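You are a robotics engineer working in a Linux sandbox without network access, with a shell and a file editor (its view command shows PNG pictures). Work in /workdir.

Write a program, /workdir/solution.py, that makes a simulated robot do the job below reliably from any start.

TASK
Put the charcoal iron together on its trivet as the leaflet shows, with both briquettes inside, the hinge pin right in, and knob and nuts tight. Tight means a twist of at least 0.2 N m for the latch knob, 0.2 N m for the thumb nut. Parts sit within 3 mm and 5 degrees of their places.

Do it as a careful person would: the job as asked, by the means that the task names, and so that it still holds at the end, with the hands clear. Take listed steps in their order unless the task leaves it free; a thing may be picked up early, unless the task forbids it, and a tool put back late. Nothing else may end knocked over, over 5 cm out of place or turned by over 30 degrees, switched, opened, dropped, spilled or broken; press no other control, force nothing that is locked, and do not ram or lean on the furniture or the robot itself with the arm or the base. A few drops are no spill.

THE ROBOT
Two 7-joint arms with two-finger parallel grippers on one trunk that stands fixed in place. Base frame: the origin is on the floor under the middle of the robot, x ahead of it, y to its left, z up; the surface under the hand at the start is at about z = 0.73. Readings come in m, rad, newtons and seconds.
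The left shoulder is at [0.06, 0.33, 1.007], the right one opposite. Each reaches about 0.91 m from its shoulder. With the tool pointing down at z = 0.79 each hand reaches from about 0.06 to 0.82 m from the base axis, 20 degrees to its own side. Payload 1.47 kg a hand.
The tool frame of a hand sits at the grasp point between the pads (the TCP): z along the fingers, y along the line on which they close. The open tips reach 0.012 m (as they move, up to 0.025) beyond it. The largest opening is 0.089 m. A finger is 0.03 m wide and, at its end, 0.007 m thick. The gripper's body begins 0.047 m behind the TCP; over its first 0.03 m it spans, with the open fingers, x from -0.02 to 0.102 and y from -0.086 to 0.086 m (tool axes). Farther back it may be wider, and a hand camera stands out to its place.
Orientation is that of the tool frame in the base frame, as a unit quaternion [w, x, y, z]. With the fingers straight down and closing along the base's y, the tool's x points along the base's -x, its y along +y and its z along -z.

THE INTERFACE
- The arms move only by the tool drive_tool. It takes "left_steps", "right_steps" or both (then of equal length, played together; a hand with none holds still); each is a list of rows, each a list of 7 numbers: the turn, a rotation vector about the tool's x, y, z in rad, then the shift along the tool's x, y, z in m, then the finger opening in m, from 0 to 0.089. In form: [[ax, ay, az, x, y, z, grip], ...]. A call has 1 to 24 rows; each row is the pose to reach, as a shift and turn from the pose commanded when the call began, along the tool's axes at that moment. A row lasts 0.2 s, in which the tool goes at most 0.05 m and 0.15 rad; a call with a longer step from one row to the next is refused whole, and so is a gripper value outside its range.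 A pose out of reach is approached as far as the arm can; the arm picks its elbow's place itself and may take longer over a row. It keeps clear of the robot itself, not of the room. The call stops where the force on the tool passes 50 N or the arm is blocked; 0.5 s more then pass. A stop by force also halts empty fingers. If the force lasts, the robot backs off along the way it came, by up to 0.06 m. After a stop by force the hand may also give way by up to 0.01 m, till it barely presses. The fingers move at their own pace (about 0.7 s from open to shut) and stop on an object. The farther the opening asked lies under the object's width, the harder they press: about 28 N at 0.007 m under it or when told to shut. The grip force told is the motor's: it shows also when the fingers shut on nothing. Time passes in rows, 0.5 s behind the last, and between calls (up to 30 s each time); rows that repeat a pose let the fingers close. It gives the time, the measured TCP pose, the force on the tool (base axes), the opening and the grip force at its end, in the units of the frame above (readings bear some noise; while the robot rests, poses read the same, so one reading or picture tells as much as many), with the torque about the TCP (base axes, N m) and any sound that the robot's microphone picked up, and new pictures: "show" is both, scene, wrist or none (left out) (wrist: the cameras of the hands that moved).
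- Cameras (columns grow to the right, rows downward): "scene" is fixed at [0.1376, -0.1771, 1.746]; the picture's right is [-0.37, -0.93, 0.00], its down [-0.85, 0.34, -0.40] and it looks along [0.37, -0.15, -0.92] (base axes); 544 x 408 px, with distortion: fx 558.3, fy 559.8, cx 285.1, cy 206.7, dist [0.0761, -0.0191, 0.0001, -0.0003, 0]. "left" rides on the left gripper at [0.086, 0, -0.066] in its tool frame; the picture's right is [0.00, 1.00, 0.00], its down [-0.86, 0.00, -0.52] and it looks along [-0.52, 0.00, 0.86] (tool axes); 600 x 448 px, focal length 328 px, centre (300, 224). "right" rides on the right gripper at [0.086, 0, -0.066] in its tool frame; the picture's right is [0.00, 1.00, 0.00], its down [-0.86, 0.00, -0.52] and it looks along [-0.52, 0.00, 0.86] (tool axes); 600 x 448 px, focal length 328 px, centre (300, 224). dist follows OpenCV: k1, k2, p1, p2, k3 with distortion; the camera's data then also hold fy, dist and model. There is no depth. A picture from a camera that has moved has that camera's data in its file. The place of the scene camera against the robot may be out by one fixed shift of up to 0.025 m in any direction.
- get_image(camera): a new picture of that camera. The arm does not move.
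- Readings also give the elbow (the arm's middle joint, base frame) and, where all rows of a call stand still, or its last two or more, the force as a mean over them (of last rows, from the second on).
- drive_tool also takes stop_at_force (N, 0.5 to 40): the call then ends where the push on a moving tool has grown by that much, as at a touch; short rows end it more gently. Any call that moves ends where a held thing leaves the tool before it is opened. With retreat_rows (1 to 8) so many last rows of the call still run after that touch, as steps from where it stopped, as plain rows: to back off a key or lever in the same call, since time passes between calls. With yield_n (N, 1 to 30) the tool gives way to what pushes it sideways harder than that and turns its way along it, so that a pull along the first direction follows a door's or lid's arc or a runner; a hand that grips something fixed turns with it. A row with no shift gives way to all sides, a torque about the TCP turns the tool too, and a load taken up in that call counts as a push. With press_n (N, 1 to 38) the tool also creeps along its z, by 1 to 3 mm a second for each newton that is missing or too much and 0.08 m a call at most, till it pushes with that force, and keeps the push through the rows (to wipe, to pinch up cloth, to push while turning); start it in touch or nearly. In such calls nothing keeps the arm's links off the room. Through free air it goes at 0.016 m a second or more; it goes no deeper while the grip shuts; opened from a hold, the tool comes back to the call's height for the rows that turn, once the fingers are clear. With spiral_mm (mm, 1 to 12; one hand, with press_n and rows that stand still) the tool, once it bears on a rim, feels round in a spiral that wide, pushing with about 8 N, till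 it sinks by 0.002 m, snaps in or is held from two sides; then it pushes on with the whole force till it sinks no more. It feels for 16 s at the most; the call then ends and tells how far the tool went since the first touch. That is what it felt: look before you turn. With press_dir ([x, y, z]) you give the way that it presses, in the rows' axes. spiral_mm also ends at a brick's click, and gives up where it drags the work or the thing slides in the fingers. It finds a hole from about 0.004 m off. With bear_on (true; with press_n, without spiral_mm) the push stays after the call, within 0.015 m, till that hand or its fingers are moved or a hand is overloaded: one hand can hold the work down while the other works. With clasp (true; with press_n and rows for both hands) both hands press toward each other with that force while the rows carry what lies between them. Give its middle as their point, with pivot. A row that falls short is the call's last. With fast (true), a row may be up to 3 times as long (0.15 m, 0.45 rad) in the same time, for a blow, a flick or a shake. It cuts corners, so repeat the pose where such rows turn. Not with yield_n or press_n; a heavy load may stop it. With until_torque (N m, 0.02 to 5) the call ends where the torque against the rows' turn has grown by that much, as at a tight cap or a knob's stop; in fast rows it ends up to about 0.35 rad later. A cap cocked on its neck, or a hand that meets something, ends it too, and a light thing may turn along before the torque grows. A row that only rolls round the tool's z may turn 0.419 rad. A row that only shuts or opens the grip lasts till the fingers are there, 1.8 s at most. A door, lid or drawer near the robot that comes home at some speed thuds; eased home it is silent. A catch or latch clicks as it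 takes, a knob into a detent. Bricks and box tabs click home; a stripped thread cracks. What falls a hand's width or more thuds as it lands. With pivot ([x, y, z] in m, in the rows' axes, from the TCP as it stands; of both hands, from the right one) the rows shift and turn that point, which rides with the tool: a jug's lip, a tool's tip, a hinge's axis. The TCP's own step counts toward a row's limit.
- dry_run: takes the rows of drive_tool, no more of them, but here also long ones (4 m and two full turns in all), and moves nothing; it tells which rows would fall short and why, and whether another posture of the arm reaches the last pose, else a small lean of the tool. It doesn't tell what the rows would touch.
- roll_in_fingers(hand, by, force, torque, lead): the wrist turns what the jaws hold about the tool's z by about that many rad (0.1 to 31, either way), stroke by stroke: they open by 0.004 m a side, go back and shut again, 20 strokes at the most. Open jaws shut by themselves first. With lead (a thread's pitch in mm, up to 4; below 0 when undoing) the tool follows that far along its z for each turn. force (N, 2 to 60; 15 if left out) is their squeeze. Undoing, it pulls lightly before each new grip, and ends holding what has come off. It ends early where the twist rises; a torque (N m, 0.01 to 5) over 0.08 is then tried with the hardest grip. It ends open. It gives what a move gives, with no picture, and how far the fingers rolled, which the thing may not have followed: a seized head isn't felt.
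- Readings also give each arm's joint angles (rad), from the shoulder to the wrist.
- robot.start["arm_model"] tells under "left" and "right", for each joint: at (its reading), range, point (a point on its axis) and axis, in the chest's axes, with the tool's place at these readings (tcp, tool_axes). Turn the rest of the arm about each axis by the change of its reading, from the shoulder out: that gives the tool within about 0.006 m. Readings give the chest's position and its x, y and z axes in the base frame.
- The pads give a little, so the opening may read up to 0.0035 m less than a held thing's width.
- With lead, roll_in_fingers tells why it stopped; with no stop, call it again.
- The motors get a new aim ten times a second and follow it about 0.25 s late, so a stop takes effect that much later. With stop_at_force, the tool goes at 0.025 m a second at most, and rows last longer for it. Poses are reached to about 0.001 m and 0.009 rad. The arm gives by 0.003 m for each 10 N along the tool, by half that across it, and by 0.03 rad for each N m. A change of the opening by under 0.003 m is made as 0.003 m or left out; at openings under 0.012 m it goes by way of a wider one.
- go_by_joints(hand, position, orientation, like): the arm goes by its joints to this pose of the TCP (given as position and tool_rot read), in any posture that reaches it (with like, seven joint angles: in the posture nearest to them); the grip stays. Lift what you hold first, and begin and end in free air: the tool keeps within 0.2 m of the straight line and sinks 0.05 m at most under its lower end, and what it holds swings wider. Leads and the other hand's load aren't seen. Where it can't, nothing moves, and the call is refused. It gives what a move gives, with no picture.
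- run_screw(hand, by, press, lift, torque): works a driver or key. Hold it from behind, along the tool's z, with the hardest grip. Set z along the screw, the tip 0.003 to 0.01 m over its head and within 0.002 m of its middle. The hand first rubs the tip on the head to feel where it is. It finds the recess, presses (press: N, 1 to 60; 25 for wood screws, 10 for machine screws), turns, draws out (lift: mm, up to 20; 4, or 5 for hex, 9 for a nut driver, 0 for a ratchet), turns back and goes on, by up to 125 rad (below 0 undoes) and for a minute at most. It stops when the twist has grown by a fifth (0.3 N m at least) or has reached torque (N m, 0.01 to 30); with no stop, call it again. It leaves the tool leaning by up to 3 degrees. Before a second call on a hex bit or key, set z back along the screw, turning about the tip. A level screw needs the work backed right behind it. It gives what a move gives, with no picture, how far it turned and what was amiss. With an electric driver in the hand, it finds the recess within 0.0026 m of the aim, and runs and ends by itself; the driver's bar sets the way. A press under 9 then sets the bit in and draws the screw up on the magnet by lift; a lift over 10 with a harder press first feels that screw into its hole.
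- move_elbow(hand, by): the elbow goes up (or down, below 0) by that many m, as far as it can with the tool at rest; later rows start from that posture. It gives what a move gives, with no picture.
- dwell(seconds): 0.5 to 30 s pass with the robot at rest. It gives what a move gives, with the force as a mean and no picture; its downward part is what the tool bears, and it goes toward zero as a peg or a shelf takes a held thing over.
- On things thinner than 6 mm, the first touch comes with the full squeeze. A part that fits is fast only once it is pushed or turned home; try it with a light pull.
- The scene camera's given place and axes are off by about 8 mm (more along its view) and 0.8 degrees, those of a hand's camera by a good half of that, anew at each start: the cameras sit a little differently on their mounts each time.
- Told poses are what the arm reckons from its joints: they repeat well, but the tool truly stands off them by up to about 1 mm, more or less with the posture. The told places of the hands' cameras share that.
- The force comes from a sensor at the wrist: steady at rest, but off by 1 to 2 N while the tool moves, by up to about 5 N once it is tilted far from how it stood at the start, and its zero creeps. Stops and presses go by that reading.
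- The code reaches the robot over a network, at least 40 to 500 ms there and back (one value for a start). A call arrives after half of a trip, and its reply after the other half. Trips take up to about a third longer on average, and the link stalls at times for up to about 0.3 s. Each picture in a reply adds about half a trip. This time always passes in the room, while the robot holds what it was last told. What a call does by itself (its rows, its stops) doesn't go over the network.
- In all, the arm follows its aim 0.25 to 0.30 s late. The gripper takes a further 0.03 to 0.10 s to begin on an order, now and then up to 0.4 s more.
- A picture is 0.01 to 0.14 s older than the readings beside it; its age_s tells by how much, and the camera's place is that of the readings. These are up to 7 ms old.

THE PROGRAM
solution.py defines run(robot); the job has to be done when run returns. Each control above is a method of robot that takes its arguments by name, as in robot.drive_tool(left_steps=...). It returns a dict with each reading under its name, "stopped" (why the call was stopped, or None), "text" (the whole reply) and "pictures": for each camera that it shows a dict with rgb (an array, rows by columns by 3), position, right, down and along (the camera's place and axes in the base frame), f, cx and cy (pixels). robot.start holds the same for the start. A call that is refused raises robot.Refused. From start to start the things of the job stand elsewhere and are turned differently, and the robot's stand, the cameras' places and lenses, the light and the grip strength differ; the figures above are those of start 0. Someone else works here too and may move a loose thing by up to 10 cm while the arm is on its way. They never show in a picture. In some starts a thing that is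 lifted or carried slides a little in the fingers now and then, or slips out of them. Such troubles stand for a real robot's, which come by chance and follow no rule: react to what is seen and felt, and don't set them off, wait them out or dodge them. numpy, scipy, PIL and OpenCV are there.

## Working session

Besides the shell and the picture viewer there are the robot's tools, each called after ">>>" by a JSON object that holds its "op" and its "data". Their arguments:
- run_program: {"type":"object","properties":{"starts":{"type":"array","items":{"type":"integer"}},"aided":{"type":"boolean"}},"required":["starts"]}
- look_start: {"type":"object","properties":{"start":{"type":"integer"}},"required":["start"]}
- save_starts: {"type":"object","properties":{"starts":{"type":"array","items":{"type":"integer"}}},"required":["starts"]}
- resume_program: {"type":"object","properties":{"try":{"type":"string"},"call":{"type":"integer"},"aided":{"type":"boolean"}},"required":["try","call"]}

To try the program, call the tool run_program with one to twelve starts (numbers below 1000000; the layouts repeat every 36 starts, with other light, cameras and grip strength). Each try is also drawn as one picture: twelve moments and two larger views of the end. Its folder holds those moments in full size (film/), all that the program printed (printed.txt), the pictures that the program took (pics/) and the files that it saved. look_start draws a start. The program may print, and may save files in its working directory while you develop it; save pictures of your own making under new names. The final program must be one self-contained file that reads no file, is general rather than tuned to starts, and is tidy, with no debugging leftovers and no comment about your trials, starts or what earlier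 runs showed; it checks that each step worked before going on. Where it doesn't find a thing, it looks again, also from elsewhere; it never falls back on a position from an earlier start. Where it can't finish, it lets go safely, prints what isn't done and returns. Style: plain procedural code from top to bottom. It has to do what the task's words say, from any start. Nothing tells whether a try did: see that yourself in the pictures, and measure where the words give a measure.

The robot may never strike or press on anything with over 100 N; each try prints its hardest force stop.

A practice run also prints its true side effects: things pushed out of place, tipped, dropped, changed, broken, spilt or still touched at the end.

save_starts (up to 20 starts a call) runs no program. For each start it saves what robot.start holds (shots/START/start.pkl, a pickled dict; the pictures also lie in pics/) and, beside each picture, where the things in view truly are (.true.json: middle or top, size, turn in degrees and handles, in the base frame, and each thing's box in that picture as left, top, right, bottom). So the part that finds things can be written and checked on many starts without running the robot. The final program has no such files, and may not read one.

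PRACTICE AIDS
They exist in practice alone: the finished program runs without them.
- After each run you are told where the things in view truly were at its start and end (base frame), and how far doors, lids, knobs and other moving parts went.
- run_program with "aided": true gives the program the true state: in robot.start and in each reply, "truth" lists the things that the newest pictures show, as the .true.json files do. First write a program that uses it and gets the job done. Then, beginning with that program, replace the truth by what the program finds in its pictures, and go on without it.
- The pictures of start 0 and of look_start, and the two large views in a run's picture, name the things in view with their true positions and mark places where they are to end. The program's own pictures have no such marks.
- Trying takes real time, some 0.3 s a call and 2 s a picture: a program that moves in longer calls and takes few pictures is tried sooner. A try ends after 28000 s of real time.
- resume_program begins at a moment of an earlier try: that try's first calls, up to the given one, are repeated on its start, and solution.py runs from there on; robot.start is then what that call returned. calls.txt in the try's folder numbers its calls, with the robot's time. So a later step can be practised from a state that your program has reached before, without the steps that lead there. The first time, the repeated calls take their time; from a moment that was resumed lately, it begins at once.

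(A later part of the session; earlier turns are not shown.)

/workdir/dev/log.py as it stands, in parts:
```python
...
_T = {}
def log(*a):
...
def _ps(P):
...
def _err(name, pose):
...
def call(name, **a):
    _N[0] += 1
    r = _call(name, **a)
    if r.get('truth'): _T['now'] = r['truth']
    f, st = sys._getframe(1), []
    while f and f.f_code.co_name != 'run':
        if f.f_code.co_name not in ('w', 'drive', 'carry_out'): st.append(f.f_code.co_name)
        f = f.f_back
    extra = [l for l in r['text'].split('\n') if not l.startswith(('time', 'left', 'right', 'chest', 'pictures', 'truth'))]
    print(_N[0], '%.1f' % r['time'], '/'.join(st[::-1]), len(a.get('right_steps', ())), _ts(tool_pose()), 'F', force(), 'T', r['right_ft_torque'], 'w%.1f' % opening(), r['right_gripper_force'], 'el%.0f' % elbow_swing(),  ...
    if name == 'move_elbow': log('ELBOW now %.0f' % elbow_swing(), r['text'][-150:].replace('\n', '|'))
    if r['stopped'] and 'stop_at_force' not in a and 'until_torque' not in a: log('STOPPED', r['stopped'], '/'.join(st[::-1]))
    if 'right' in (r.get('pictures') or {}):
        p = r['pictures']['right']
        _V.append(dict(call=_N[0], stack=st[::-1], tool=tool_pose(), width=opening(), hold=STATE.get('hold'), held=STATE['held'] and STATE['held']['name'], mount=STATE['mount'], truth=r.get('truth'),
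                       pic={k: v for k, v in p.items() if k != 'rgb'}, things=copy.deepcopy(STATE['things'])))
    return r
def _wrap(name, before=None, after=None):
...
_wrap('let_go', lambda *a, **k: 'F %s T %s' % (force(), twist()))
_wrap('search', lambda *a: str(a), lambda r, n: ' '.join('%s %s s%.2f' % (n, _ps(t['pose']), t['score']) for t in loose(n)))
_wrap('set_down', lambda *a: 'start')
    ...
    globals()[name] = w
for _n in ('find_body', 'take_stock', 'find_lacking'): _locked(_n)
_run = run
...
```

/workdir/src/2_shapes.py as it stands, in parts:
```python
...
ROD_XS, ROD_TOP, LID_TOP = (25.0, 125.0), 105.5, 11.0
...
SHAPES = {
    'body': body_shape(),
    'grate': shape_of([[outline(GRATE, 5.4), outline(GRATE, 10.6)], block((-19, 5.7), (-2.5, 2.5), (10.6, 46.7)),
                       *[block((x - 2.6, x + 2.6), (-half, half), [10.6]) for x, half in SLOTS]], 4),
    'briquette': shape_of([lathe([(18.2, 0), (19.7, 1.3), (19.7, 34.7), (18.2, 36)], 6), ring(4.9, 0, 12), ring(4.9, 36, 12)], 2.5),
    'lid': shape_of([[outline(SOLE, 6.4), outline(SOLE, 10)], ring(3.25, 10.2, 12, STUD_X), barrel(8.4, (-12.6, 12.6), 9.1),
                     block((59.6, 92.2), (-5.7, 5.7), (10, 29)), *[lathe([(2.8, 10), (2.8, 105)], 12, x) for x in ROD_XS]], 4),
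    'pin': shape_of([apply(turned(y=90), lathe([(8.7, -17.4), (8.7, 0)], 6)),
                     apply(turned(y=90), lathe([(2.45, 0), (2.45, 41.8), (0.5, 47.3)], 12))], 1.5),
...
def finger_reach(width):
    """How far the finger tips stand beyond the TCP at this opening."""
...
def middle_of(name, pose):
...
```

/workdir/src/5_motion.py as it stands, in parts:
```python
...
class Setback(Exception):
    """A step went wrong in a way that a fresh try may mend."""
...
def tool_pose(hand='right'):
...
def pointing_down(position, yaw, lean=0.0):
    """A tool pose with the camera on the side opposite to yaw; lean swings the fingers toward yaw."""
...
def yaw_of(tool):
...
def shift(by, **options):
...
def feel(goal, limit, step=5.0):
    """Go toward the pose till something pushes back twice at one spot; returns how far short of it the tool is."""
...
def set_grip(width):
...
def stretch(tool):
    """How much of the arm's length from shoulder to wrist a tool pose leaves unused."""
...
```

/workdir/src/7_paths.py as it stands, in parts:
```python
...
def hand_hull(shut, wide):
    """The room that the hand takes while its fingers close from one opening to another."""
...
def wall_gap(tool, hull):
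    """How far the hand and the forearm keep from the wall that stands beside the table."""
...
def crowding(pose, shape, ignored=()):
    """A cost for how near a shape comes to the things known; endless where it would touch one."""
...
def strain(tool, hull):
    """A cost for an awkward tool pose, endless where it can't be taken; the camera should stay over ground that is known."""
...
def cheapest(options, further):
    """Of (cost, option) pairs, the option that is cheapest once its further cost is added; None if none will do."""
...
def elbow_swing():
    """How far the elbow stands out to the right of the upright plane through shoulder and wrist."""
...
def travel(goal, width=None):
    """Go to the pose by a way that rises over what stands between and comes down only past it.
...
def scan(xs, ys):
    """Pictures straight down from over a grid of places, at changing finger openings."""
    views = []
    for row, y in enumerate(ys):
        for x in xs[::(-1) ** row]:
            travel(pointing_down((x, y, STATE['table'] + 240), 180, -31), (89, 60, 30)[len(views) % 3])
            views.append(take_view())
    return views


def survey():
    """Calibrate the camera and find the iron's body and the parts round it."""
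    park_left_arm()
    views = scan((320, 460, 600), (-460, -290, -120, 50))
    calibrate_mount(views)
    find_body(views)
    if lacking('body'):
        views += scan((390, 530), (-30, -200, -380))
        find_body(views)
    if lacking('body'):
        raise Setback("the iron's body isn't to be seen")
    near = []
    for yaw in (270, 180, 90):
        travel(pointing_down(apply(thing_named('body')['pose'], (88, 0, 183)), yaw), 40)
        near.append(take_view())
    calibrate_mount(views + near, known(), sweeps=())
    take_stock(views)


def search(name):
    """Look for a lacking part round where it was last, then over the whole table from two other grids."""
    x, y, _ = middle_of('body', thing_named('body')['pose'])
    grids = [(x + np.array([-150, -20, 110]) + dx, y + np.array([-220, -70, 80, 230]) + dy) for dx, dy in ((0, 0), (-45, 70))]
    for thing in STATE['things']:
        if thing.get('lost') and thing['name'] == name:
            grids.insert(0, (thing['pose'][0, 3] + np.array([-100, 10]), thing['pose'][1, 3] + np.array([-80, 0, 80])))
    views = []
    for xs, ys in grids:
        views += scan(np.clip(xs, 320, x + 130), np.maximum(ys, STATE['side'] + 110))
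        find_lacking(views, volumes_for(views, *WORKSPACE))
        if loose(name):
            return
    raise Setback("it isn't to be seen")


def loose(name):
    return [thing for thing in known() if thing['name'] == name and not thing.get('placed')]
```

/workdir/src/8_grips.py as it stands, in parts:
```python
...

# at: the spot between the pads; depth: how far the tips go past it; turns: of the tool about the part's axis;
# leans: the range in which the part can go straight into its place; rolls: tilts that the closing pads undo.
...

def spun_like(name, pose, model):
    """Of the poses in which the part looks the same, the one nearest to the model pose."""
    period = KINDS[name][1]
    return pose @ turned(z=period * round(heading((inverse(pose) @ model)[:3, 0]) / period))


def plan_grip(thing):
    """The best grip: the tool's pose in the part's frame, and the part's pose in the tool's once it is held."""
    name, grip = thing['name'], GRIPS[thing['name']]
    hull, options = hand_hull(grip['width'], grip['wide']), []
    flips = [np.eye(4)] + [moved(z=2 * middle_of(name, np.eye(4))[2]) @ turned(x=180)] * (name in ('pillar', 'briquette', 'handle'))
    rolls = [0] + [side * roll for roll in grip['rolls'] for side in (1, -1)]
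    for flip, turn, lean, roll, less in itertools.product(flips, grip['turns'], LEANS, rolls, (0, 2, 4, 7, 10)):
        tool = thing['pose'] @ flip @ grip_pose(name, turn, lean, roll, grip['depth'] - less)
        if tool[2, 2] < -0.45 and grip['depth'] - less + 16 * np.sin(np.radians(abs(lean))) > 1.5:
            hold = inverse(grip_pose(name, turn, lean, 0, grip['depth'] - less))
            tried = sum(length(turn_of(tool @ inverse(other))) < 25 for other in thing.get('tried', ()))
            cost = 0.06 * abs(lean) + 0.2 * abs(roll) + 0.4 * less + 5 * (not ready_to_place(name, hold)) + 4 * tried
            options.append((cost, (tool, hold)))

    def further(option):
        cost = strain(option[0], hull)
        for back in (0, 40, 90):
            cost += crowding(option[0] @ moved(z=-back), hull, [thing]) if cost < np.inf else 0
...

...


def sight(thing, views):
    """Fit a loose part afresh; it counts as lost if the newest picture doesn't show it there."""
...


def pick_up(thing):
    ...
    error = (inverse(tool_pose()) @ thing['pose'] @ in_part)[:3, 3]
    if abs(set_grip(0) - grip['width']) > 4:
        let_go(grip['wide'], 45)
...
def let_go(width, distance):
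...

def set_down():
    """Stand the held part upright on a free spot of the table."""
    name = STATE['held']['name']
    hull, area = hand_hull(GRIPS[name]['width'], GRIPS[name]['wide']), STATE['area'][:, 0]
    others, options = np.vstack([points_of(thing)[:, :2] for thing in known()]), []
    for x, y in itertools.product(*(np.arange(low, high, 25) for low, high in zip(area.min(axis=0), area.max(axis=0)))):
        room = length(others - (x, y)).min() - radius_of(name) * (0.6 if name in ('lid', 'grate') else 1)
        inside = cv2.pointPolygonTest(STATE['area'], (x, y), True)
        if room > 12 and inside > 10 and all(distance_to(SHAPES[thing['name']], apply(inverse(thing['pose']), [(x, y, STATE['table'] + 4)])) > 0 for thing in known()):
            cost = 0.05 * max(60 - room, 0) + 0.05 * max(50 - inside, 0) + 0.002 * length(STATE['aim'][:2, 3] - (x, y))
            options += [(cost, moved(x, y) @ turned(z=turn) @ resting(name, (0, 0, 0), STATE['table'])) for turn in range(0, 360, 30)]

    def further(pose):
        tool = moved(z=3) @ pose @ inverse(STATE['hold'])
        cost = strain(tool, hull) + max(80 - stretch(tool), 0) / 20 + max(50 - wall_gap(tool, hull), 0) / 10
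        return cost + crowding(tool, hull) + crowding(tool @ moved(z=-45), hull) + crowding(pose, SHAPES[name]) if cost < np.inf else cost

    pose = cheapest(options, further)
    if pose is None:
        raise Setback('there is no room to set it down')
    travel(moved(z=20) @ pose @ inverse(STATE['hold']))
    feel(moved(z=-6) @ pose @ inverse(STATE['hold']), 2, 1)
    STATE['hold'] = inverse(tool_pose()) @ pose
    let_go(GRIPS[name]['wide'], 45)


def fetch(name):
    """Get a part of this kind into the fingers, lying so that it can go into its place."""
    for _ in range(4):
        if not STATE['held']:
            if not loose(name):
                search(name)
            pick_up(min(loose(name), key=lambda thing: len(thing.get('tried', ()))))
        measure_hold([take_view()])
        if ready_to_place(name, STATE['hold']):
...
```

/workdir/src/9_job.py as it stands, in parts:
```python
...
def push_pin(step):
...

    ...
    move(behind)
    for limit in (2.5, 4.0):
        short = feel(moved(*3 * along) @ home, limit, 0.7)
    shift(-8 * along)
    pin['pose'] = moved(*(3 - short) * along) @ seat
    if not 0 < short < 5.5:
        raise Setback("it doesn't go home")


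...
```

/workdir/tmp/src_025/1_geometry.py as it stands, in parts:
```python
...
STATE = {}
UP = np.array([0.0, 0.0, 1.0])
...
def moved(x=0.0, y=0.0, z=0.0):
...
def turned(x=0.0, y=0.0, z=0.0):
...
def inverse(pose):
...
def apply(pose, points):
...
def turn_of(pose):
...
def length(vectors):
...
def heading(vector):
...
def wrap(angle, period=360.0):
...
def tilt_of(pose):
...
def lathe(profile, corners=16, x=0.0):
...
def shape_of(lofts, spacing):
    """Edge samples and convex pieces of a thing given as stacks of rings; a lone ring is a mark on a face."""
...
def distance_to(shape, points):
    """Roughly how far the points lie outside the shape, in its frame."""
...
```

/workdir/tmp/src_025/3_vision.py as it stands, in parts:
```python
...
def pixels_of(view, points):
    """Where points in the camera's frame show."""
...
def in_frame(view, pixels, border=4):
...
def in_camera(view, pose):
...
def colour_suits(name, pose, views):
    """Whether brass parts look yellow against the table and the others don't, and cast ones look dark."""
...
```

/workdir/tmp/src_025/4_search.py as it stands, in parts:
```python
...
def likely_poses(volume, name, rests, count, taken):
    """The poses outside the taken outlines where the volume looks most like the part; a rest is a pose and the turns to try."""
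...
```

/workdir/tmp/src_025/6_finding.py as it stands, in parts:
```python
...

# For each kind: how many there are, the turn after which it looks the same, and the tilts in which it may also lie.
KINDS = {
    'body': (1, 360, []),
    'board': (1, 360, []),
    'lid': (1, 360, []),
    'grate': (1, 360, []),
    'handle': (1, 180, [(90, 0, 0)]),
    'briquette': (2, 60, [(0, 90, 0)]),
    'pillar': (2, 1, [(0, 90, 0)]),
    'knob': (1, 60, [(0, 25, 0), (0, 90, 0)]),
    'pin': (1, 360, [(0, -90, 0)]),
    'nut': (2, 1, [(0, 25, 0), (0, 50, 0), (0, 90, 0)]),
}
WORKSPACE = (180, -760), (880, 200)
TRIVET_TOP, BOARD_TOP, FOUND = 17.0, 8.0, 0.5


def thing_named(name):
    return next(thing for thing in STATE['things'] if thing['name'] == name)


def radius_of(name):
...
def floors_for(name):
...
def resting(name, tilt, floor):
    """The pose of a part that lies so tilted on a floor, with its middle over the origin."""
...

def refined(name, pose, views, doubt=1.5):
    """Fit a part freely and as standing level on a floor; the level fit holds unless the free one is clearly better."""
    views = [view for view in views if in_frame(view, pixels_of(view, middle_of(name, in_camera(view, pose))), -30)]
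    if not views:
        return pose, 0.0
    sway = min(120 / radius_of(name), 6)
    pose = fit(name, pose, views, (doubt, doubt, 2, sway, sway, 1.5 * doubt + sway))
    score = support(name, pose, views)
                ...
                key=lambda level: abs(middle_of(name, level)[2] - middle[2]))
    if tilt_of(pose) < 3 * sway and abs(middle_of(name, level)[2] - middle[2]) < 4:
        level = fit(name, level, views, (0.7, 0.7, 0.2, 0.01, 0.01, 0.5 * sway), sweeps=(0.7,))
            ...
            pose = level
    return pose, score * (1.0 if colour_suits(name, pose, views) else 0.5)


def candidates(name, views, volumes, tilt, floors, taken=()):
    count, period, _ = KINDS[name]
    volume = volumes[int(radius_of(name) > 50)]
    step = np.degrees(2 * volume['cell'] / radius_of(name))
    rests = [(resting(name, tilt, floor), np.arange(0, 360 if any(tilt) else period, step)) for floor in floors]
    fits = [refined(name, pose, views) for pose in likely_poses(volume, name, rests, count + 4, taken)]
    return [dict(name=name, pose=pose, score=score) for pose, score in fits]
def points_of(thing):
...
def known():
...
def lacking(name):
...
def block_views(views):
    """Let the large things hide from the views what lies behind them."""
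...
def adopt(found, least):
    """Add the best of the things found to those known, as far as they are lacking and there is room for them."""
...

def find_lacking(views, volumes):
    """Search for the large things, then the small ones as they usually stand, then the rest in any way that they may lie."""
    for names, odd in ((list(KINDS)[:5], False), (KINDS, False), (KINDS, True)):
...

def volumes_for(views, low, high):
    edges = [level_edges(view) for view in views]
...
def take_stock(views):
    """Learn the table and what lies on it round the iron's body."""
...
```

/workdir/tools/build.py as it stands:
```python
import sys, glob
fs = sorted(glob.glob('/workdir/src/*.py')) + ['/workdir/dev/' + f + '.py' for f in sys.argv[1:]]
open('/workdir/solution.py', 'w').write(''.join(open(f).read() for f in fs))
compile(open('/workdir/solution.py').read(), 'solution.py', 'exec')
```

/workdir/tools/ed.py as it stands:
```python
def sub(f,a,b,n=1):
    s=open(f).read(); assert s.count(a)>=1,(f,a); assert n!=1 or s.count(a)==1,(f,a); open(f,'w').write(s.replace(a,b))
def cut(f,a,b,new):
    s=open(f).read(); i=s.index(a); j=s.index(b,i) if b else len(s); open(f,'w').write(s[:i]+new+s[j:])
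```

View /workdir/tmp/m.png

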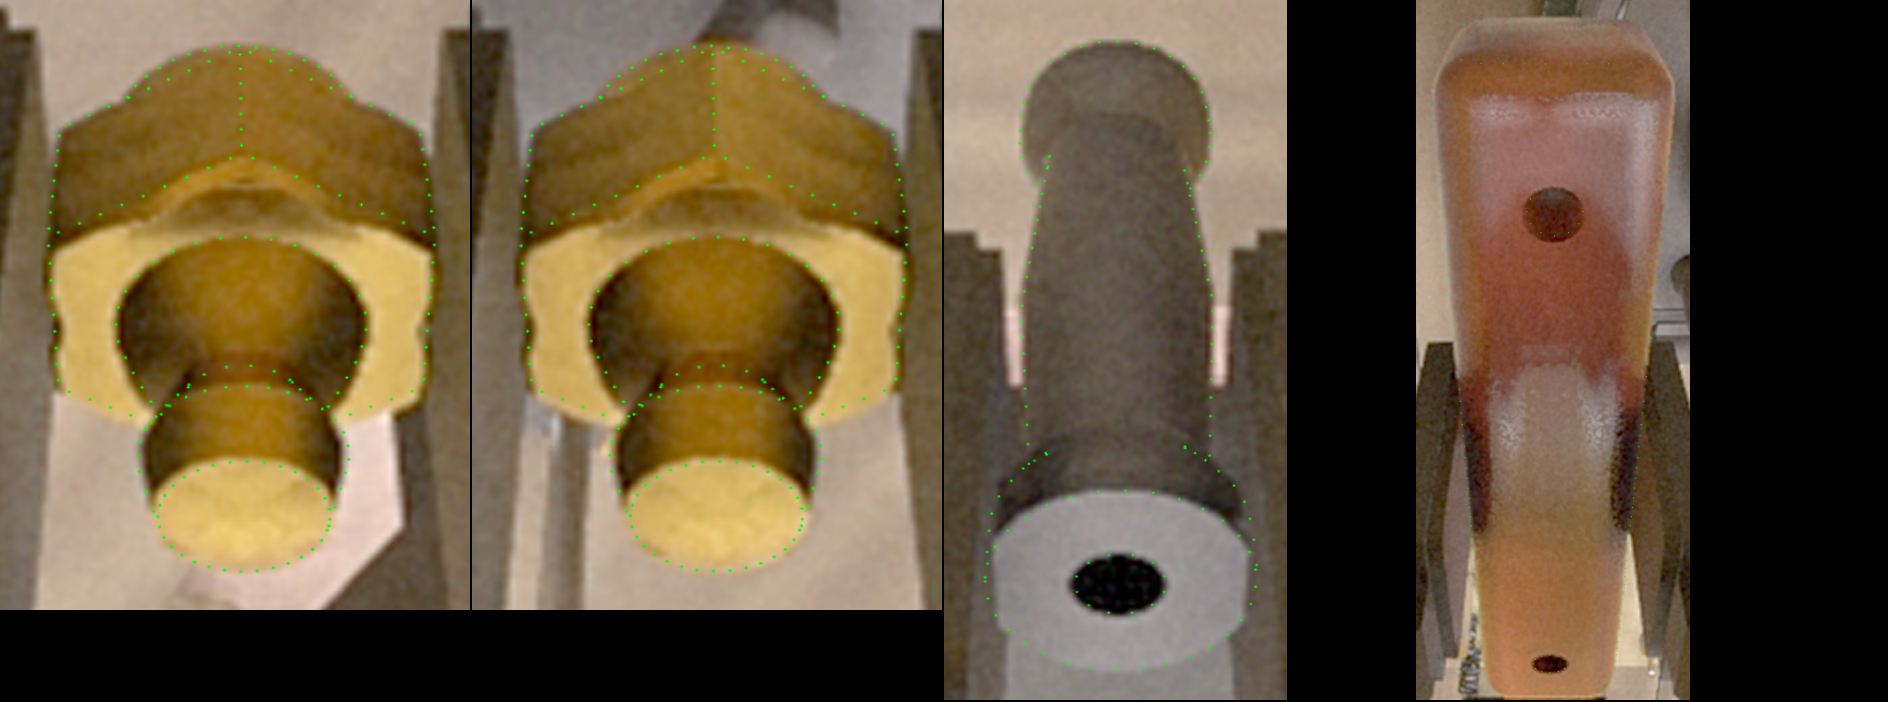

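```bash
cd /workdir && python3 - <<'E'
exec(open('tools/ed.py').read())
f='src/2_shapes.py'
cut(f,"    'pin': shape_of(","    'knob'","""    'pin': shape_of([apply(turned(y=90), lathe([(7.9, -18), (9.1, -17), (9.1, -1), (7.9, 0)], 6)),
                     apply(turned(y=90), lathe([(3, 0), (3, 42.5), (1.4, 47)], 12))], 1.5),
""")

f='src/6_finding.py'
cut(f,"# For each kind","def thing_named",'''# For each kind: how many there are, the turn after which it looks the same, and the tilts in which it may also lie.
PROPPED = [(x, y, 0) for x in (-24, -12, 0, 12, 24) for y in (-18, -9, 0, 9, 18) if 0 < abs(x) / 12 + abs(y) / 9 < 3]
ON_ITS_SIDE = (0, 90, 0)
KINDS = {
    'body': (1, 360, []),
    'board': (1, 360, []),
    'lid': (1, 360, PROPPED),
    'grate': (1, 360, PROPPED),
    'handle': (1, 180, [(0, 9, 0), (0, 20, 0), (20, 0, 0), (90, 0, 0)]),
    'briquette': (2, 60, [(0, 20, 0), (0, 70, 0), ON_ITS_SIDE]),
    'pillar': (2, 1, [(0, 72, 0), ON_ITS_SIDE]),
    'knob': (1, 60, [(0, 25, 0), (0, 62, 0), ON_ITS_SIDE, (0, 118, 0)]),
    'pin': (1, 360, [(0, -14, 0), (0, 14, 0)]),
    'nut': (2, 1, [(0, 25, 0), (0, 50, 0), ON_ITS_SIDE, (0, 155, 0), (0, 180, 0)]),
}
PERCHES = {'body': (12, 69), 'grate': (11,), 'lid': (LID_TOP,), 'handle': (26,)}
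WORKSPACE = (180, -760), (880, 200)
TRIVET_TOP, BOARD_TOP, FOUND = 17.0, 8.0, 0.5


''')
sub(f,"    sway = min(120 / radius_of(name), 6)\n","    sway = min(120 / radius_of(name), 6) if tilt_of(pose) < 1 else 5\n")
sub(f,"    if tilt_of(pose) < 3 * sway and","    if tilt_of(pose) < min(360 / radius_of(name), 18) and")
sub(f,"""    return pose, score * (1.0 if colour_suits(name, pose, views) else 0.5)
""","""    if KINDS[name][1] == 1 and 10 < tilt_of(pose) < 170:
        pose = pose @ turned(z=heading(-pose[2, :2]))
    sunken = name != 'body' and apply(pose, SHAPES[name]['points'])[:, 2].min() < STATE['table'] - 3
    return pose, score * (0.5 if sunken or not colour_suits(name, pose, views) else 1.0)
""")
sub(f,'''def candidates(name, views, volumes, tilt, floors, taken=()):
    count, period, _ = KINDS[name]
''','''def candidates(name, views, volumes, tilt, floors, taken=()):
    count, period, _ = KINDS[name]
''')
sub(f,"np.arange(0, 360 if any(tilt) else period, step)","np.arange(0, 360 if tilt[1] % 180 or tilt[0] else period, step)")
sub(f,"likely_poses(volume, name, rests, count + 4, taken)","likely_poses(volume, name, rests, count + (2 if any(tilt) else 4), taken)")
cut(f,"def find_lacking","def volumes_for",'''def find_lacking(views, volumes, names, any_way, floors=None):
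    """Search for the lacking things of these kinds, standing upright or lying in any way, on the table or on other floors."""
    taken = [] if floors else [points_of(thing)[:, :2] for thing in known() if thing['name'] not in ('board', 'trivet')]
    found = [thing for name in names if lacking(name) for tilt in [(0, 0, 0)] + KINDS[name][2] * any_way
             for thing in candidates(name, block_views(views), volumes, tilt, floors or floors_for(name), taken)]
    adopt(found, FOUND if any_way else FOUND + 0.1)


def find_anywhere(views):
    """Check the loose parts against the views, then search the table and the tops of things for those that are lacking."""
    for thing in known():
        showing = [view for view in views if shows(view, thing['name'], thing['pose'])]
        if thing['name'] in GRIPS and not thing.get('placed') and len(showing) > 2:
            pose, score = refined(thing['name'], thing['pose'], block_views(showing))
            thing.update(dict(lost=True) if score < 0.55 * thing['score'] else dict(pose=pose))
    find_lacking(views, volumes_for(views, *WORKSPACE), GRIPS, True)
    for thing in known():
        if thing['name'] in PERCHES and any(map(lacking, GRIPS)):
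            spots = points_of(thing)[:, :2]
            floors = [thing['pose'][2, 3] + rise for rise in PERCHES[thing['name']]]
            find_lacking(views, volumes_for(views, spots.min(axis=0) - 50, spots.max(axis=0) + 50), GRIPS, True, floors)


''')
sub(f,"    find_lacking(views, volumes)\n","    for names, any_way in ((list(KINDS)[:5], False), (GRIPS, False), (GRIPS, True)):\n        find_lacking(views, volumes, names, any_way)\n")
sub(f,'''def refined(''','''def shows(view, name, pose):
    return in_frame(view, pixels_of(view, middle_of(name, in_camera(view, pose))), -30)


def refined(''')
sub(f,"if in_frame(view, pixels_of(view, middle_of(name, in_camera(view, pose))), -30)]","if shows(view, name, pose)]")

f='src/7_paths.py'
sub(f,'''    """Pictures straight down from over a grid of places, at changing finger openings."""''','''    """Pictures from over a grid of places, at changing finger openings; straight down where that doesn't fold the arm."""''')
sub(f,"180, -31), (89","180, -min((x - 300) / 4, 31)), (89")
sub(f,"scan((320, 460, 600)","scan((360, 460, 600)")
sub(f,"    take_stock(views)\n","    take_stock(views)\n    if any(map(lacking, GRIPS)):\n        search()\n")
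cut(f,"def search(name)","def loose",'''def search():
    """Look for the lacking parts round where they were last, then over the whole table from two other grids."""
    x, y, _ = middle_of('body', thing_named('body')['pose'])
    grids = [(x + np.array([-120, -10, 110]) + dx, y + np.array([-220, -70, 80, 230]) + dy) for dx, dy in ((0, 0), (-45, 70))]
    for thing in [thing for thing in STATE['things'] if thing.get('lost')][:1]:
        grids.insert(0, (thing['pose'][0, 3] + np.array([-100, 10]), thing['pose'][1, 3] + np.array([-80, 0, 80])))
    views = []
    for xs, ys in grids:
        views = views[-6:] + scan(fitted_into(xs, 350, x + 130), fitted_into(ys, STATE['side'] + 110, y + 300))
        find_anywhere(views)
        if not any(map(lacking, GRIPS)):
            return


def fitted_into(values, low, high):
    return np.linspace(min(max(values[0], low), high - 80), max(min(values[-1], high), low + 80), len(values))


''')

f='src/8_grips.py'
cut(f,"# at: the spot","def spun_like",'''# at: the spot between the pads; depth: how far the tips go past it; wide: the opening on the way to it;
# turns and leans: of the tool against the part, with which the part can go straight into its place;
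# spare: turns that only do for setting it down; rolls: tilts that the closing pads undo;
# sway: the tilt from which it rights itself when let go; weight: in N, where that matters.
GRIPS = {
    'grate': dict(at=(-6.6, 0, 36), depth=10, width=5, wide=24, turns=(0, 180), leans=(-26, 10), rolls=(7, 14), weight=4),
    'briquette': dict(at=(0, 0, 28), depth=7, width=34, wide=50, turns=range(30, 360, 60), leans=(-5, 5), spare=range(0, 360, 60), sway=14),
    'lid': dict(at=(75.9, 0, 21), depth=7, width=11, wide=30, turns=(0, 180), leans=(-17, 9), rolls=(6, 12), weight=8),
    'pin': dict(at=(-21, 0, 0), depth=5.5, width=17, wide=34, turns=(180,), leans=(-5, 5), spare=(0,), rolls=(15,), sway=7),
    'knob': dict(at=(0, 0, 10), depth=7, width=24, wide=40, turns=range(30, 360, 60), leans=(-3.5, 3.5), spare=range(0, 360, 60), sway=14),
    'pillar': dict(at=(0, 0, 46), depth=10, width=17, wide=34, turns=range(0, 360, 15), leans=(-26, 26)),
    'handle': dict(at=(0, 0, 13), depth=6, width=28, wide=42, turns=(0, 180), leans=(-17, 17), rolls=(9, 18, 27)),
    'nut': dict(at=(0, 0, 9), depth=6, width=26, wide=40, turns=range(0, 360, 15), leans=(-3.5, 3.5), sway=14),
}
LEANS = [0] + [side * lean for lean in (8, 16, 25, 35, 45, 60, 75, 90, 125, 135, 145) for side in (-1, 1)]


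def ready_to_place(name, hold):
    """Whether a part that lies so in the fingers can go into its place without a new grip."""
    grip = GRIPS[name]
    lean = -np.degrees(np.arctan2(hold[0, 2], -hold[2, 2]))
    square = any(abs(wrap(yaw_of(inverse(hold)) - turn)) < 8 for turn in grip['turns'])
    return square and grip['leans'][0] <= lean <= grip['leans'][1] and abs(hold[1, 2]) < 0.1 and abs(apply(hold, grip['at'])[0]) < 4.5


def landing(name, hold):
    """How a part that is so held can be left on the table, upright or else on its side.

    Returns a cost, the pose in which to let it go and the pose in which it will come to rest.
    """
    grip, options = GRIPS[name], [(np.inf, None, None)]
    sides, sway = (0, 90, -90) if ON_ITS_SIDE in KINDS[name][2] else (0,), grip.get('sway', 0)
    for side, off in itertools.product(sides, range(-sway, sway + 1, 7)):
        pose = resting(name, (side + off) * hold[1, :3], STATE['table'])
        tool = pose @ inverse(hold)
        drop = max(STATE['table'] + 2 - apply(tool, hand_hull(grip['width'], grip['wide'])['points'])[:, 2].min(), 0)
        if tilt_of(tool) > 118 and drop < 4:
            cost = abs(side) / 9 + 0.1 * abs(off) + 0.5 * drop + 0.02 * (180 - tilt_of(tool))
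            options.append((cost, moved(z=drop) @ pose, resting(name, side * hold[1, :3], STATE['table'])))
    return min(options, key=lambda option: option[0])


''')
cut(f,"def plan_grip","def sight(",'''def grip_options(thing):
    """The grips that point more down than sideways and lead somewhere, as (cost, (tool pose, hold))."""
    name, grip, options = thing['name'], GRIPS[thing['name']], []
    flips = [np.eye(4)] + [moved(z=2 * middle_of(name, np.eye(4))[2]) @ turned(x=180)] * (name in ('pillar', 'briquette', 'handle'))
    rolls = [0] + [side * roll for roll in grip.get('rolls', ()) for side in (1, -1)]
    offsets = [(0.4 * less + 0.1 * abs(aside), aside, moved(aside, 0, grip['depth'] - less - finger_reach(grip['width'])))
               for less in (0, 2, 4, 7) if less < grip['depth'] - 1 for aside in (0, -6, 6, -11, 11)]
    for lean, turn in itertools.product(LEANS, (*grip['turns'], *grip.get('spare', ()))):
        square = pointing_down(grip['at'], turn, lean)
        frames = [(roll, thing['pose'] @ flip @ square @ turned(x=roll)) for flip in flips for roll in rolls]
        frames = [(roll, frame) for roll, frame in frames if frame[2, 2] < -0.45]
        if frames:
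            ready, detour = ready_to_place(name, inverse(square)), 5 + landing(name, inverse(square @ moved(z=-finger_reach(0))))[0]
        for roll, frame in frames:
            tried = sum(length(turn_of(frame @ inverse(other))) < 25 for other in thing.get('tried', ()))
            options += [(cost + 0.06 * abs(lean) + 0.2 * abs(roll) + 4 * tried + (0 if ready and not aside else detour),
                         (frame @ offset, inverse(square @ offset))) for cost, aside, offset in offsets]
    return options


def plan_grip(thing):
    """The best grip: the tool's pose in the part's frame, and the part's pose in the tool's once it is held."""
    name = thing['name']
    hull = hand_hull(GRIPS[name]['width'], GRIPS[name]['wide'])

    def further(option):
        tool, hold = option
        cost = strain(tool, hull)
        for back in (0, 40, 90):
            cost += crowding(tool @ moved(z=-back), hull, [thing]) if cost < np.inf else 0
        return cost if cost == np.inf or ready_to_place(name, hold) or landing(name, hold)[1] is not None else np.inf

    best = cheapest(grip_options(thing), further)
    if best is None:
        raise Setback('there is no way to grip it')
    return inverse(thing['pose']) @ best[0], best[1]


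''')
sub(f,"    if abs(set_grip(0) - grip['width']) > 4:","    if not -4 < set_grip(0) - grip['width'] < 6.5:")
cut(f,"def set_down","def fetch",'''def set_down():
    """Leave the held part on a free spot of the table, upright if it can be."""
    part, name = STATE['held'], STATE['held']['name']
    hull, area = hand_hull(GRIPS[name]['width'], GRIPS[name]['wide']), STATE['area'][:, 0]
    others, options = np.vstack([points_of(thing)[:, :2] for thing in known()]), []
    _, release, rest = landing(name, STATE['hold'])
    if release is None:
        raise Setback("it can't be set down")
    for x, y in itertools.product(*(np.arange(low, high, 25) for low, high in zip(area.min(axis=0), area.max(axis=0)))):
        room = length(others - (x, y)).min() - radius_of(name) * (0.6 if name in ('lid', 'grate') else 1)
        inside, spot = cv2.pointPolygonTest(STATE['area'], (x, y), True), [(x, y, STATE['table'] + 4)]
        if room > 12 and inside > 10 and all(distance_to(SHAPES[thing['name']], apply(inverse(thing['pose']), spot)) > 0 for thing in known()):
            cost = 0.05 * max(60 - room, 0) + 0.05 * max(50 - inside, 0) + 0.002 * length(STATE['aim'][:2, 3] - (x, y))
            options += [(cost, moved(x, y) @ turned(z=turn)) for turn in range(0, 360, 30)]

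    def further(place):
        tool = place @ release @ inverse(STATE['hold'])
        cost = strain(tool, hull) + max(80 - stretch(tool), 0) / 20 + max(50 - wall_gap(tool, hull), 0) / 10
        for pose, shape in ((tool, hull), (tool @ moved(z=-45), hull), (moved(z=40) @ tool, hull), (place @ release, SHAPES[name])):
            cost += crowding(pose, shape) if cost < np.inf else 0
        return cost

    place = cheapest(options, further)
    if place is None:
        raise Setback('there is no room to set it down')
    tool = place @ release @ inverse(STATE['hold'])
    travel(moved(z=12) @ tool)
    feel(moved(z=-6) @ tool, 2, 1)
    shift(0.5 * UP)
    let_go(GRIPS[name]['wide'], 45)
    part['pose'] = place @ rest


''')
sub(f,'''            if not loose(name):
                search(name)
''','''            if lacking(name):
                search()
            if not loose(name):
                raise Setback("it isn't to be seen")
''')
sub(f,"    for _ in range(4):\n        if not STATE['held']","    for _ in range(5):\n        if not STATE['held']")

f='src/9_job.py'
sub(f,'''    for limit in (2.5, 4.0):
        short = feel(moved(*3 * along) @ home, limit, 0.7)
    shift(-8 * along)
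    pin['pose'] = moved(*(3 - short) * along) @ seat
    if not 0 < short < 5.5:
''','''    for limit in (2.5, 4.0, 8.0):
        feel(moved(*6 * along) @ home, limit, 0.7)
        out = (home - tool_pose())[:3, 3] @ along
        if out < 1 and limit > 3:
            break
    shift(-8 * along)
    pin['pose'] = moved(*-out * along) @ seat
    if not -4.5 < out < 2:
''')
f='dev/log.py'
sub(f,"'el%.0f' % elbow_swing(),","'el%.0f/%.0f' % (elbow_swing(), 1000 * r['right_elbow'][1] - max(STATE['side'], -999)),")
sub(f,"log('ELBOW now %.0f' % elbow_swing(), r['text'][-150:].replace('\\n', '|'))","log('ELBOW now %.0f' % elbow_swing())")
sub(f,"_wrap('search', lambda *a: str(a), lambda r, n: ' '.join('%s %s s%.2f' % (n, _ps(t['pose']), t['score']) for t in loose(n)))",
"""def _s0(): _T['was'] = [t for t in STATE['things'] if t.get('lost')]; return 'for ' + ' '.join(n for n in GRIPS if lacking(n))
_wrap('search', _s0, lambda r: ' '.join('%s %s s%.2f %s' % (t['name'], _ps(t['pose']), t['score'], _err(t['name'], t['pose'])) for t in _T['was'] if not t['lost']) + ' lacking: ' + ' '.join(n for n in GRIPS if lacking(n)))""")
sub(f,"('find_body', 'take_stock', 'find_lacking')","('find_body', 'take_stock', 'find_anywhere')")
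E
python3 tools/build.py log undo
sed -i 's/range(0,0)//' tools/plans.py; export OMP_NUM_THREADS=1 OPENBLAS_NUM_THREADS=1; sh tools/st.sh; (python3 tools/plans.py 0 1 2 3 4 5 > tmp/o1 & python3 tools/plans.py 6 7 8 9 10 11 > tmp/o2; wait); cat tmp/o1 tmp/o2
```

```text
0 14 tab 729.0 side -360 22s bod 0.94 gra 0.89 han 0.74 lid 0.62 nut 0.98 nut 0.94 pil 0.84 bri 0.80 pil 0.79 bri 0.79 kno 0.74 pin 0.53
1 14 tab 729.4 side -360 17s bod 1.02 gra 0.98 han 0.87 lid 0.61 nut 0.96 nut 0.95 pil 0.95 kno 0.90 pil 0.88 bri 0.85 bri 0.78 pin 0.70
2 14 tab 728.6 side -360 16s bod 1.00 gra 0.96 han 0.90 lid 0.62 pil 1.01 nut 0.92 nut 0.92 pil 0.89 bri 0.88 bri 0.81 kno 0.78 pin 0.71
3 14 tab 728.5 side -361 16s bod 1.17 gra 1.15 han 0.89 lid 0.73 nut 1.10 nut 1.04 pil 1.03 pil 1.00 bri 0.95 bri 0.94 kno 0.93 pin 0.70
4 14 tab 728.7 side -361 17s bod 1.07 gra 1.10 han 0.97 lid 0.73 nut 1.10 pil 1.06 nut 1.03 pil 1.02 bri 0.98 bri 0.95 pin 0.76 kno 0.69/t8(9)
5 14 tab 729.1 side -361 15s bod 1.11 han 0.98 gra 0.98 lid 0.73 pil 1.18 pil 1.12 nut 1.05 nut 1.03 bri 0.93 pin 0.92 bri 0.91 kno 0.91
6 14 tab 729.0 side -360 21s bod 1.12 gra 1.06 han 0.93 lid 0.79 pil 1.08 pil 1.01 bri 0.88 nut 0.88 bri 0.87 kno 0.84 pin 0.68 nut 0.96/t53(49)
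7 14 tab 729.5 side -360 15s bod 1.05 gra 1.07 han 0.89 lid 0.68 pil 1.05 pil 1.03 bri 0.97 bri 0.90 kno 0.88 pin 0.80 nut 0.77 nut 0.75
8 14 tab 728.5 side -360 16s bod 1.05 gra 1.00 han 0.90 lid 0.65 nut 1.16/t15(14) nut 1.13 pil 1.05 pil 0.97 bri 0.86 bri 0.84 kno 0.83 pin 0.67
9 14 tab 728.5 side -362 16s bod 0.89 gra 0.98 han 0.84 lid 0.66 nut 0.93 nut 0.89 pil 0.87 bri 0.82 bri 0.81 pil 0.79 pin 0.62 kno 0.62
10 14 tab 728.5 side -362 15s bod 0.95 gra 1.00 han 0.82 lid 0.71 nut 1.43 bri 0.91 pil 0.88 bri 0.87 pil 0.79 nut 0.76 pin 0.70 kno 0.66
11 14 tab 728.9 side -361 15s bod 0.69 gra 0.73 han 0.54 lid 0.53 pil 0.91 pil 0.81 nut 0.76!3/t11(0) nut 0.74 bri 0.71 kno 0.69 bri 0.64 pin 0.55
0 4s gra y160, bri y181, bri y198, lid y267, pin y180 d-2, kno y231 L8 T8 IND, pil y166, pil y205 L-8 T8, han y111, nut y93, nut y65
1 4s gra y272, bri y208, bri y149, lid y265, pin y180 d-2, kno y180, pil y180, pil y195, han y167 L-35 T39 d-4 IND, nut y166, nut y267
2 4s gra y262, bri y211, bri y201, lid y256, pin y180 d-2, kno y205, pil y211, pil y256, han y101, nut y253, nut y121
3 4s gra y265, bri y201, bri y200, lid y269, pin y180 d-2, kno y161 d-2, pil y192, pil y252, han y214, nut y161, nut y149 d-2
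4 10s gra y179, bri y128, bri y151, lid y83, pin y180 d-2, kno y242 L16 T9 IND, pil y282, pil y168, han y112, nut y88 L16 T16 IND, nut y168
5 5s gra y169 L-8 T8, bri y195, bri y148, lid y95, pin y180 d-2, kno y158 d-2, pil y226, pil y176, han y261, nut y207 d-2, nut y164 d-2
6 5s gra y270, bri y225, bri y208, lid y96, pin y180 d-2, kno y157 d-2, pil y183, pil y146, han y256, nut y165, nut y91 L45 T8 d-4 IND c1.9
7 6s gra y92, bri y187, bri y168, lid y256, pin y180 d-2 IND, kno y265 d-2, pil y197 L-8 T8, pil y206 L8 T8, han y128, nut y150 d-2, nut y170
8 4s gra y172, bri y210, bri y163, lid y94, pin y180 d-2, kno y198, pil y152, pil y184, han y215 L8 T8, nut y45 T15 d-4 c3.3, nut y152
9 5s gra y113, bri y204, bri y156, lid y266, pin y180 d-2, kno y219 IND, pil y182, pil y212, han y246, nut y104 d-2, nut y92
10 4s gra y207, bri y245, bri y184, lid y267, pin y180 d-2, kno y196, pil y109, pil y130, han y128, nut y148, nut y177
11 4s gra y263, bri y202, bri y165, lid y254, pin y180 d-2, kno y212, pil y162, pil y223 L8 T8, han y85, nut y129 T11 d-2, nut y256 d-2
```

```bash
cd /workdir && python3 - <<'E'
exec(open('tools/ed.py').read())
f='src/6_finding.py'
sub(f,"17.0, 8.0, 0.5","17.0, 8.0, 0.43")
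sub(f,"FOUND + 0.1)","FOUND + 0.15)")
E
python3 tools/build.py log undo
```

```text
(no output)
```

>>> {"op": "run_program", "data": {"starts": [9,1], "aided": true}}

```text
start 9: the program ran to its end; ended at 1190 s after 648 calls; force stops 0; side effects: none; picture: runs/027_start9/film.png
truly, at the start (base frame, m): fire grate middle [0.469, -0.085, 0.754], turned -67.0 degrees; charcoal briquette middle [0.358, -0.06, 0.748], turned 53.0 degrees; charcoal briquette middle [0.324, -0.275, 0.748], turned -114.0 degrees; iron lid middle [0.632, -0.302, 0.783], turned -93.0 degrees; hinge pin middle [0.538, -0.57, 0.746], turned -90.0 degrees; handle pillar middle [0.345, -0.329, 0.758], turned -47.0 degrees; handle pillar middle [0.405, -0.359, 0.758], turned 150.0 degrees; wooden handle middle [0.367, -0.476, 0.743], turned 66.0 degrees; latch knob middle [0.415, -0.592, 0.745], turned 157.0 degrees; thumb nut middle [0.504, -0.462, 0.745], turned -89.0 degrees; thumb nut middle [0.555, -0.479, 0.745], turned 61.0 degrees; pressure screw middle [0.555, 0.065, 0.767], turned -90.0 degrees; wing nut middle [0.485, 0.095, 0.749], turned -90.0 degrees; spacer tube middle [0.63, 0.05, 0.764], turned -90.0 degrees; crank middle [0.372, 0.13, 0.741], turned 0.0 degrees; thick washer middle [0.565, 0.135, 0.749], turned -90.0 degrees
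truly, at the end (base frame, m): fire grate middle [0.51, -0.284, 0.783], turned -91.0 degrees; charcoal briquette middle [0.51, -0.237, 0.788], turned -30.0 degrees; iron lid middle [0.511, -0.293, 0.866], turned -91.0 degrees; hinge pin middle [0.503, -0.194, 0.822], turned -91.0 degrees; handle pillar middle [0.511, -0.33, 0.852], turned -46.0 degrees; handle pillar middle [0.512, -0.231, 0.852], turned -177.0 degrees; wooden handle middle [0.511, -0.28, 0.893], turned -91.0 degrees; latch knob middle [0.509, -0.376, 0.839], turned 49.0 degrees; thumb nut middle [0.51, -0.33, 0.913], turned 63.0 degrees; thumb nut middle [0.511, -0.23, 0.913], turned 175.0 degrees; charcoal iron body middle [0.51, -0.293, 0.791], turned -90.0 degrees; leaflet middle [0.809, -0.207, 0.863], turned -93.0 degrees; lower roller middle [0.454, 0.426, 0.759], turned -180.0 degrees; wing nut middle [0.485, 0.18, 0.749], turned -90.0 degrees; crank middle [0.372, 0.13, 0.741], turned 0.0 degrees; thick washer middle [0.565, 0.195, 0.749], turned -90.0 degrees
handle: it isn't where it was
handle: the hand met something
done

start 1: the program ran to its end; ended at 978 s after 411 calls; force stops 0; side effects: none; picture: runs/027_start1/film.png
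truly, at the start (base frame, m): fire grate middle [0.632, -0.019, 0.754], turned -88.0 degrees; charcoal briquette middle [0.366, 0.024, 0.748], turned -61.0 degrees; charcoal briquette middle [0.377, -0.105, 0.748], turned -122.0 degrees; iron lid middle [0.665, -0.227, 0.783], turned -95.0 degrees; hinge pin middle [0.537, -0.52, 0.746], turned -90.0 degrees; handle pillar middle [0.361, -0.348, 0.758], turned 164.0 degrees; handle pillar middle [0.362, -0.204, 0.758], turned -101.0 degrees; wooden handle middle [0.545, -0.583, 0.743], turned -2.0 degrees; latch knob middle [0.504, -0.434, 0.753], turned -62.0 degrees; thumb nut middle [0.63, -0.399, 0.737], turned 112.0 degrees; thumb nut middle [0.726, -0.409, 0.737], turned 62.0 degrees; charcoal iron body middle [0.51, -0.243, 0.791], turned -90.0 degrees; pressure screw middle [0.555, 0.115, 0.767], turned -90.0 degrees; wing nut middle [0.485, 0.145, 0.749], turned -90.0 degrees; crank middle [0.372, 0.18, 0.741], turned 0.0 degrees
truly, at the end (base frame, m): fire grate middle [0.51, -0.236, 0.783], turned -91.0 degrees; charcoal briquette middle [0.51, -0.269, 0.788], turned -90.0 degrees; charcoal briquette middle [0.51, -0.186, 0.788], turned 149.0 degrees; iron lid middle [0.509, -0.243, 0.866], turned -91.0 degrees; handle pillar middle [0.51, -0.181, 0.852], turned 158.0 degrees; handle pillar middle [0.508, -0.28, 0.852], turned -115.0 degrees; wooden handle middle [0.545, -0.583, 0.743], turned -2.0 degrees; latch knob middle [0.509, -0.326, 0.839], turned -133.0 degrees; thumb nut middle [0.63, -0.399, 0.737], turned 112.0 degrees; thumb nut middle [0.726, -0.409, 0.737], turned 62.0 degrees; charcoal iron body middle [0.51, -0.243, 0.791], turned -91.0 degrees; wing nut middle [0.485, 0.23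, 0.749], turned -90.0 degrees; crank middle [0.372, 0.18, 0.741], turned 0.0 degrees; thick washer middle [0.565, 0.245, 0.749], turned -90.0 degrees; wing nut middle [0.485, 0.145, 0.749], turned -90.0 degrees; pressure screw middle [0.555, 0.115, 0.767], turned -90.0 degrees
handle: the hand met something
handle: stopped in row 5 (right hand): the arm was blocked (forearm on something outside); the commanded pose is now the measured one
handle: stopped in row 5 (right hand): the arm was blocked (forearm on something outside); the commanded pose is now the measured one
handle: stopped in row 5 (right hand): the arm was blocked (forearm on something outside); the commanded pose is now the measured one
handle: stopped in row 5 (right hand): the arm was blocked (forearm on something outside); the commanded pose is now the measured one
handle: stopped in row 5 (right hand): the arm was blocked (forearm on something outside); the commanded pose is now the measured one
handle: stopped in row 5 (right hand): the arm was blocked (forearm on something outside); the commanded pose is now the measured one
handle: stopped in row 5 (right hand): the arm was blocked (forearm on something outside); the commanded pose is now the measured one
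not done: handle, nut, nut
```

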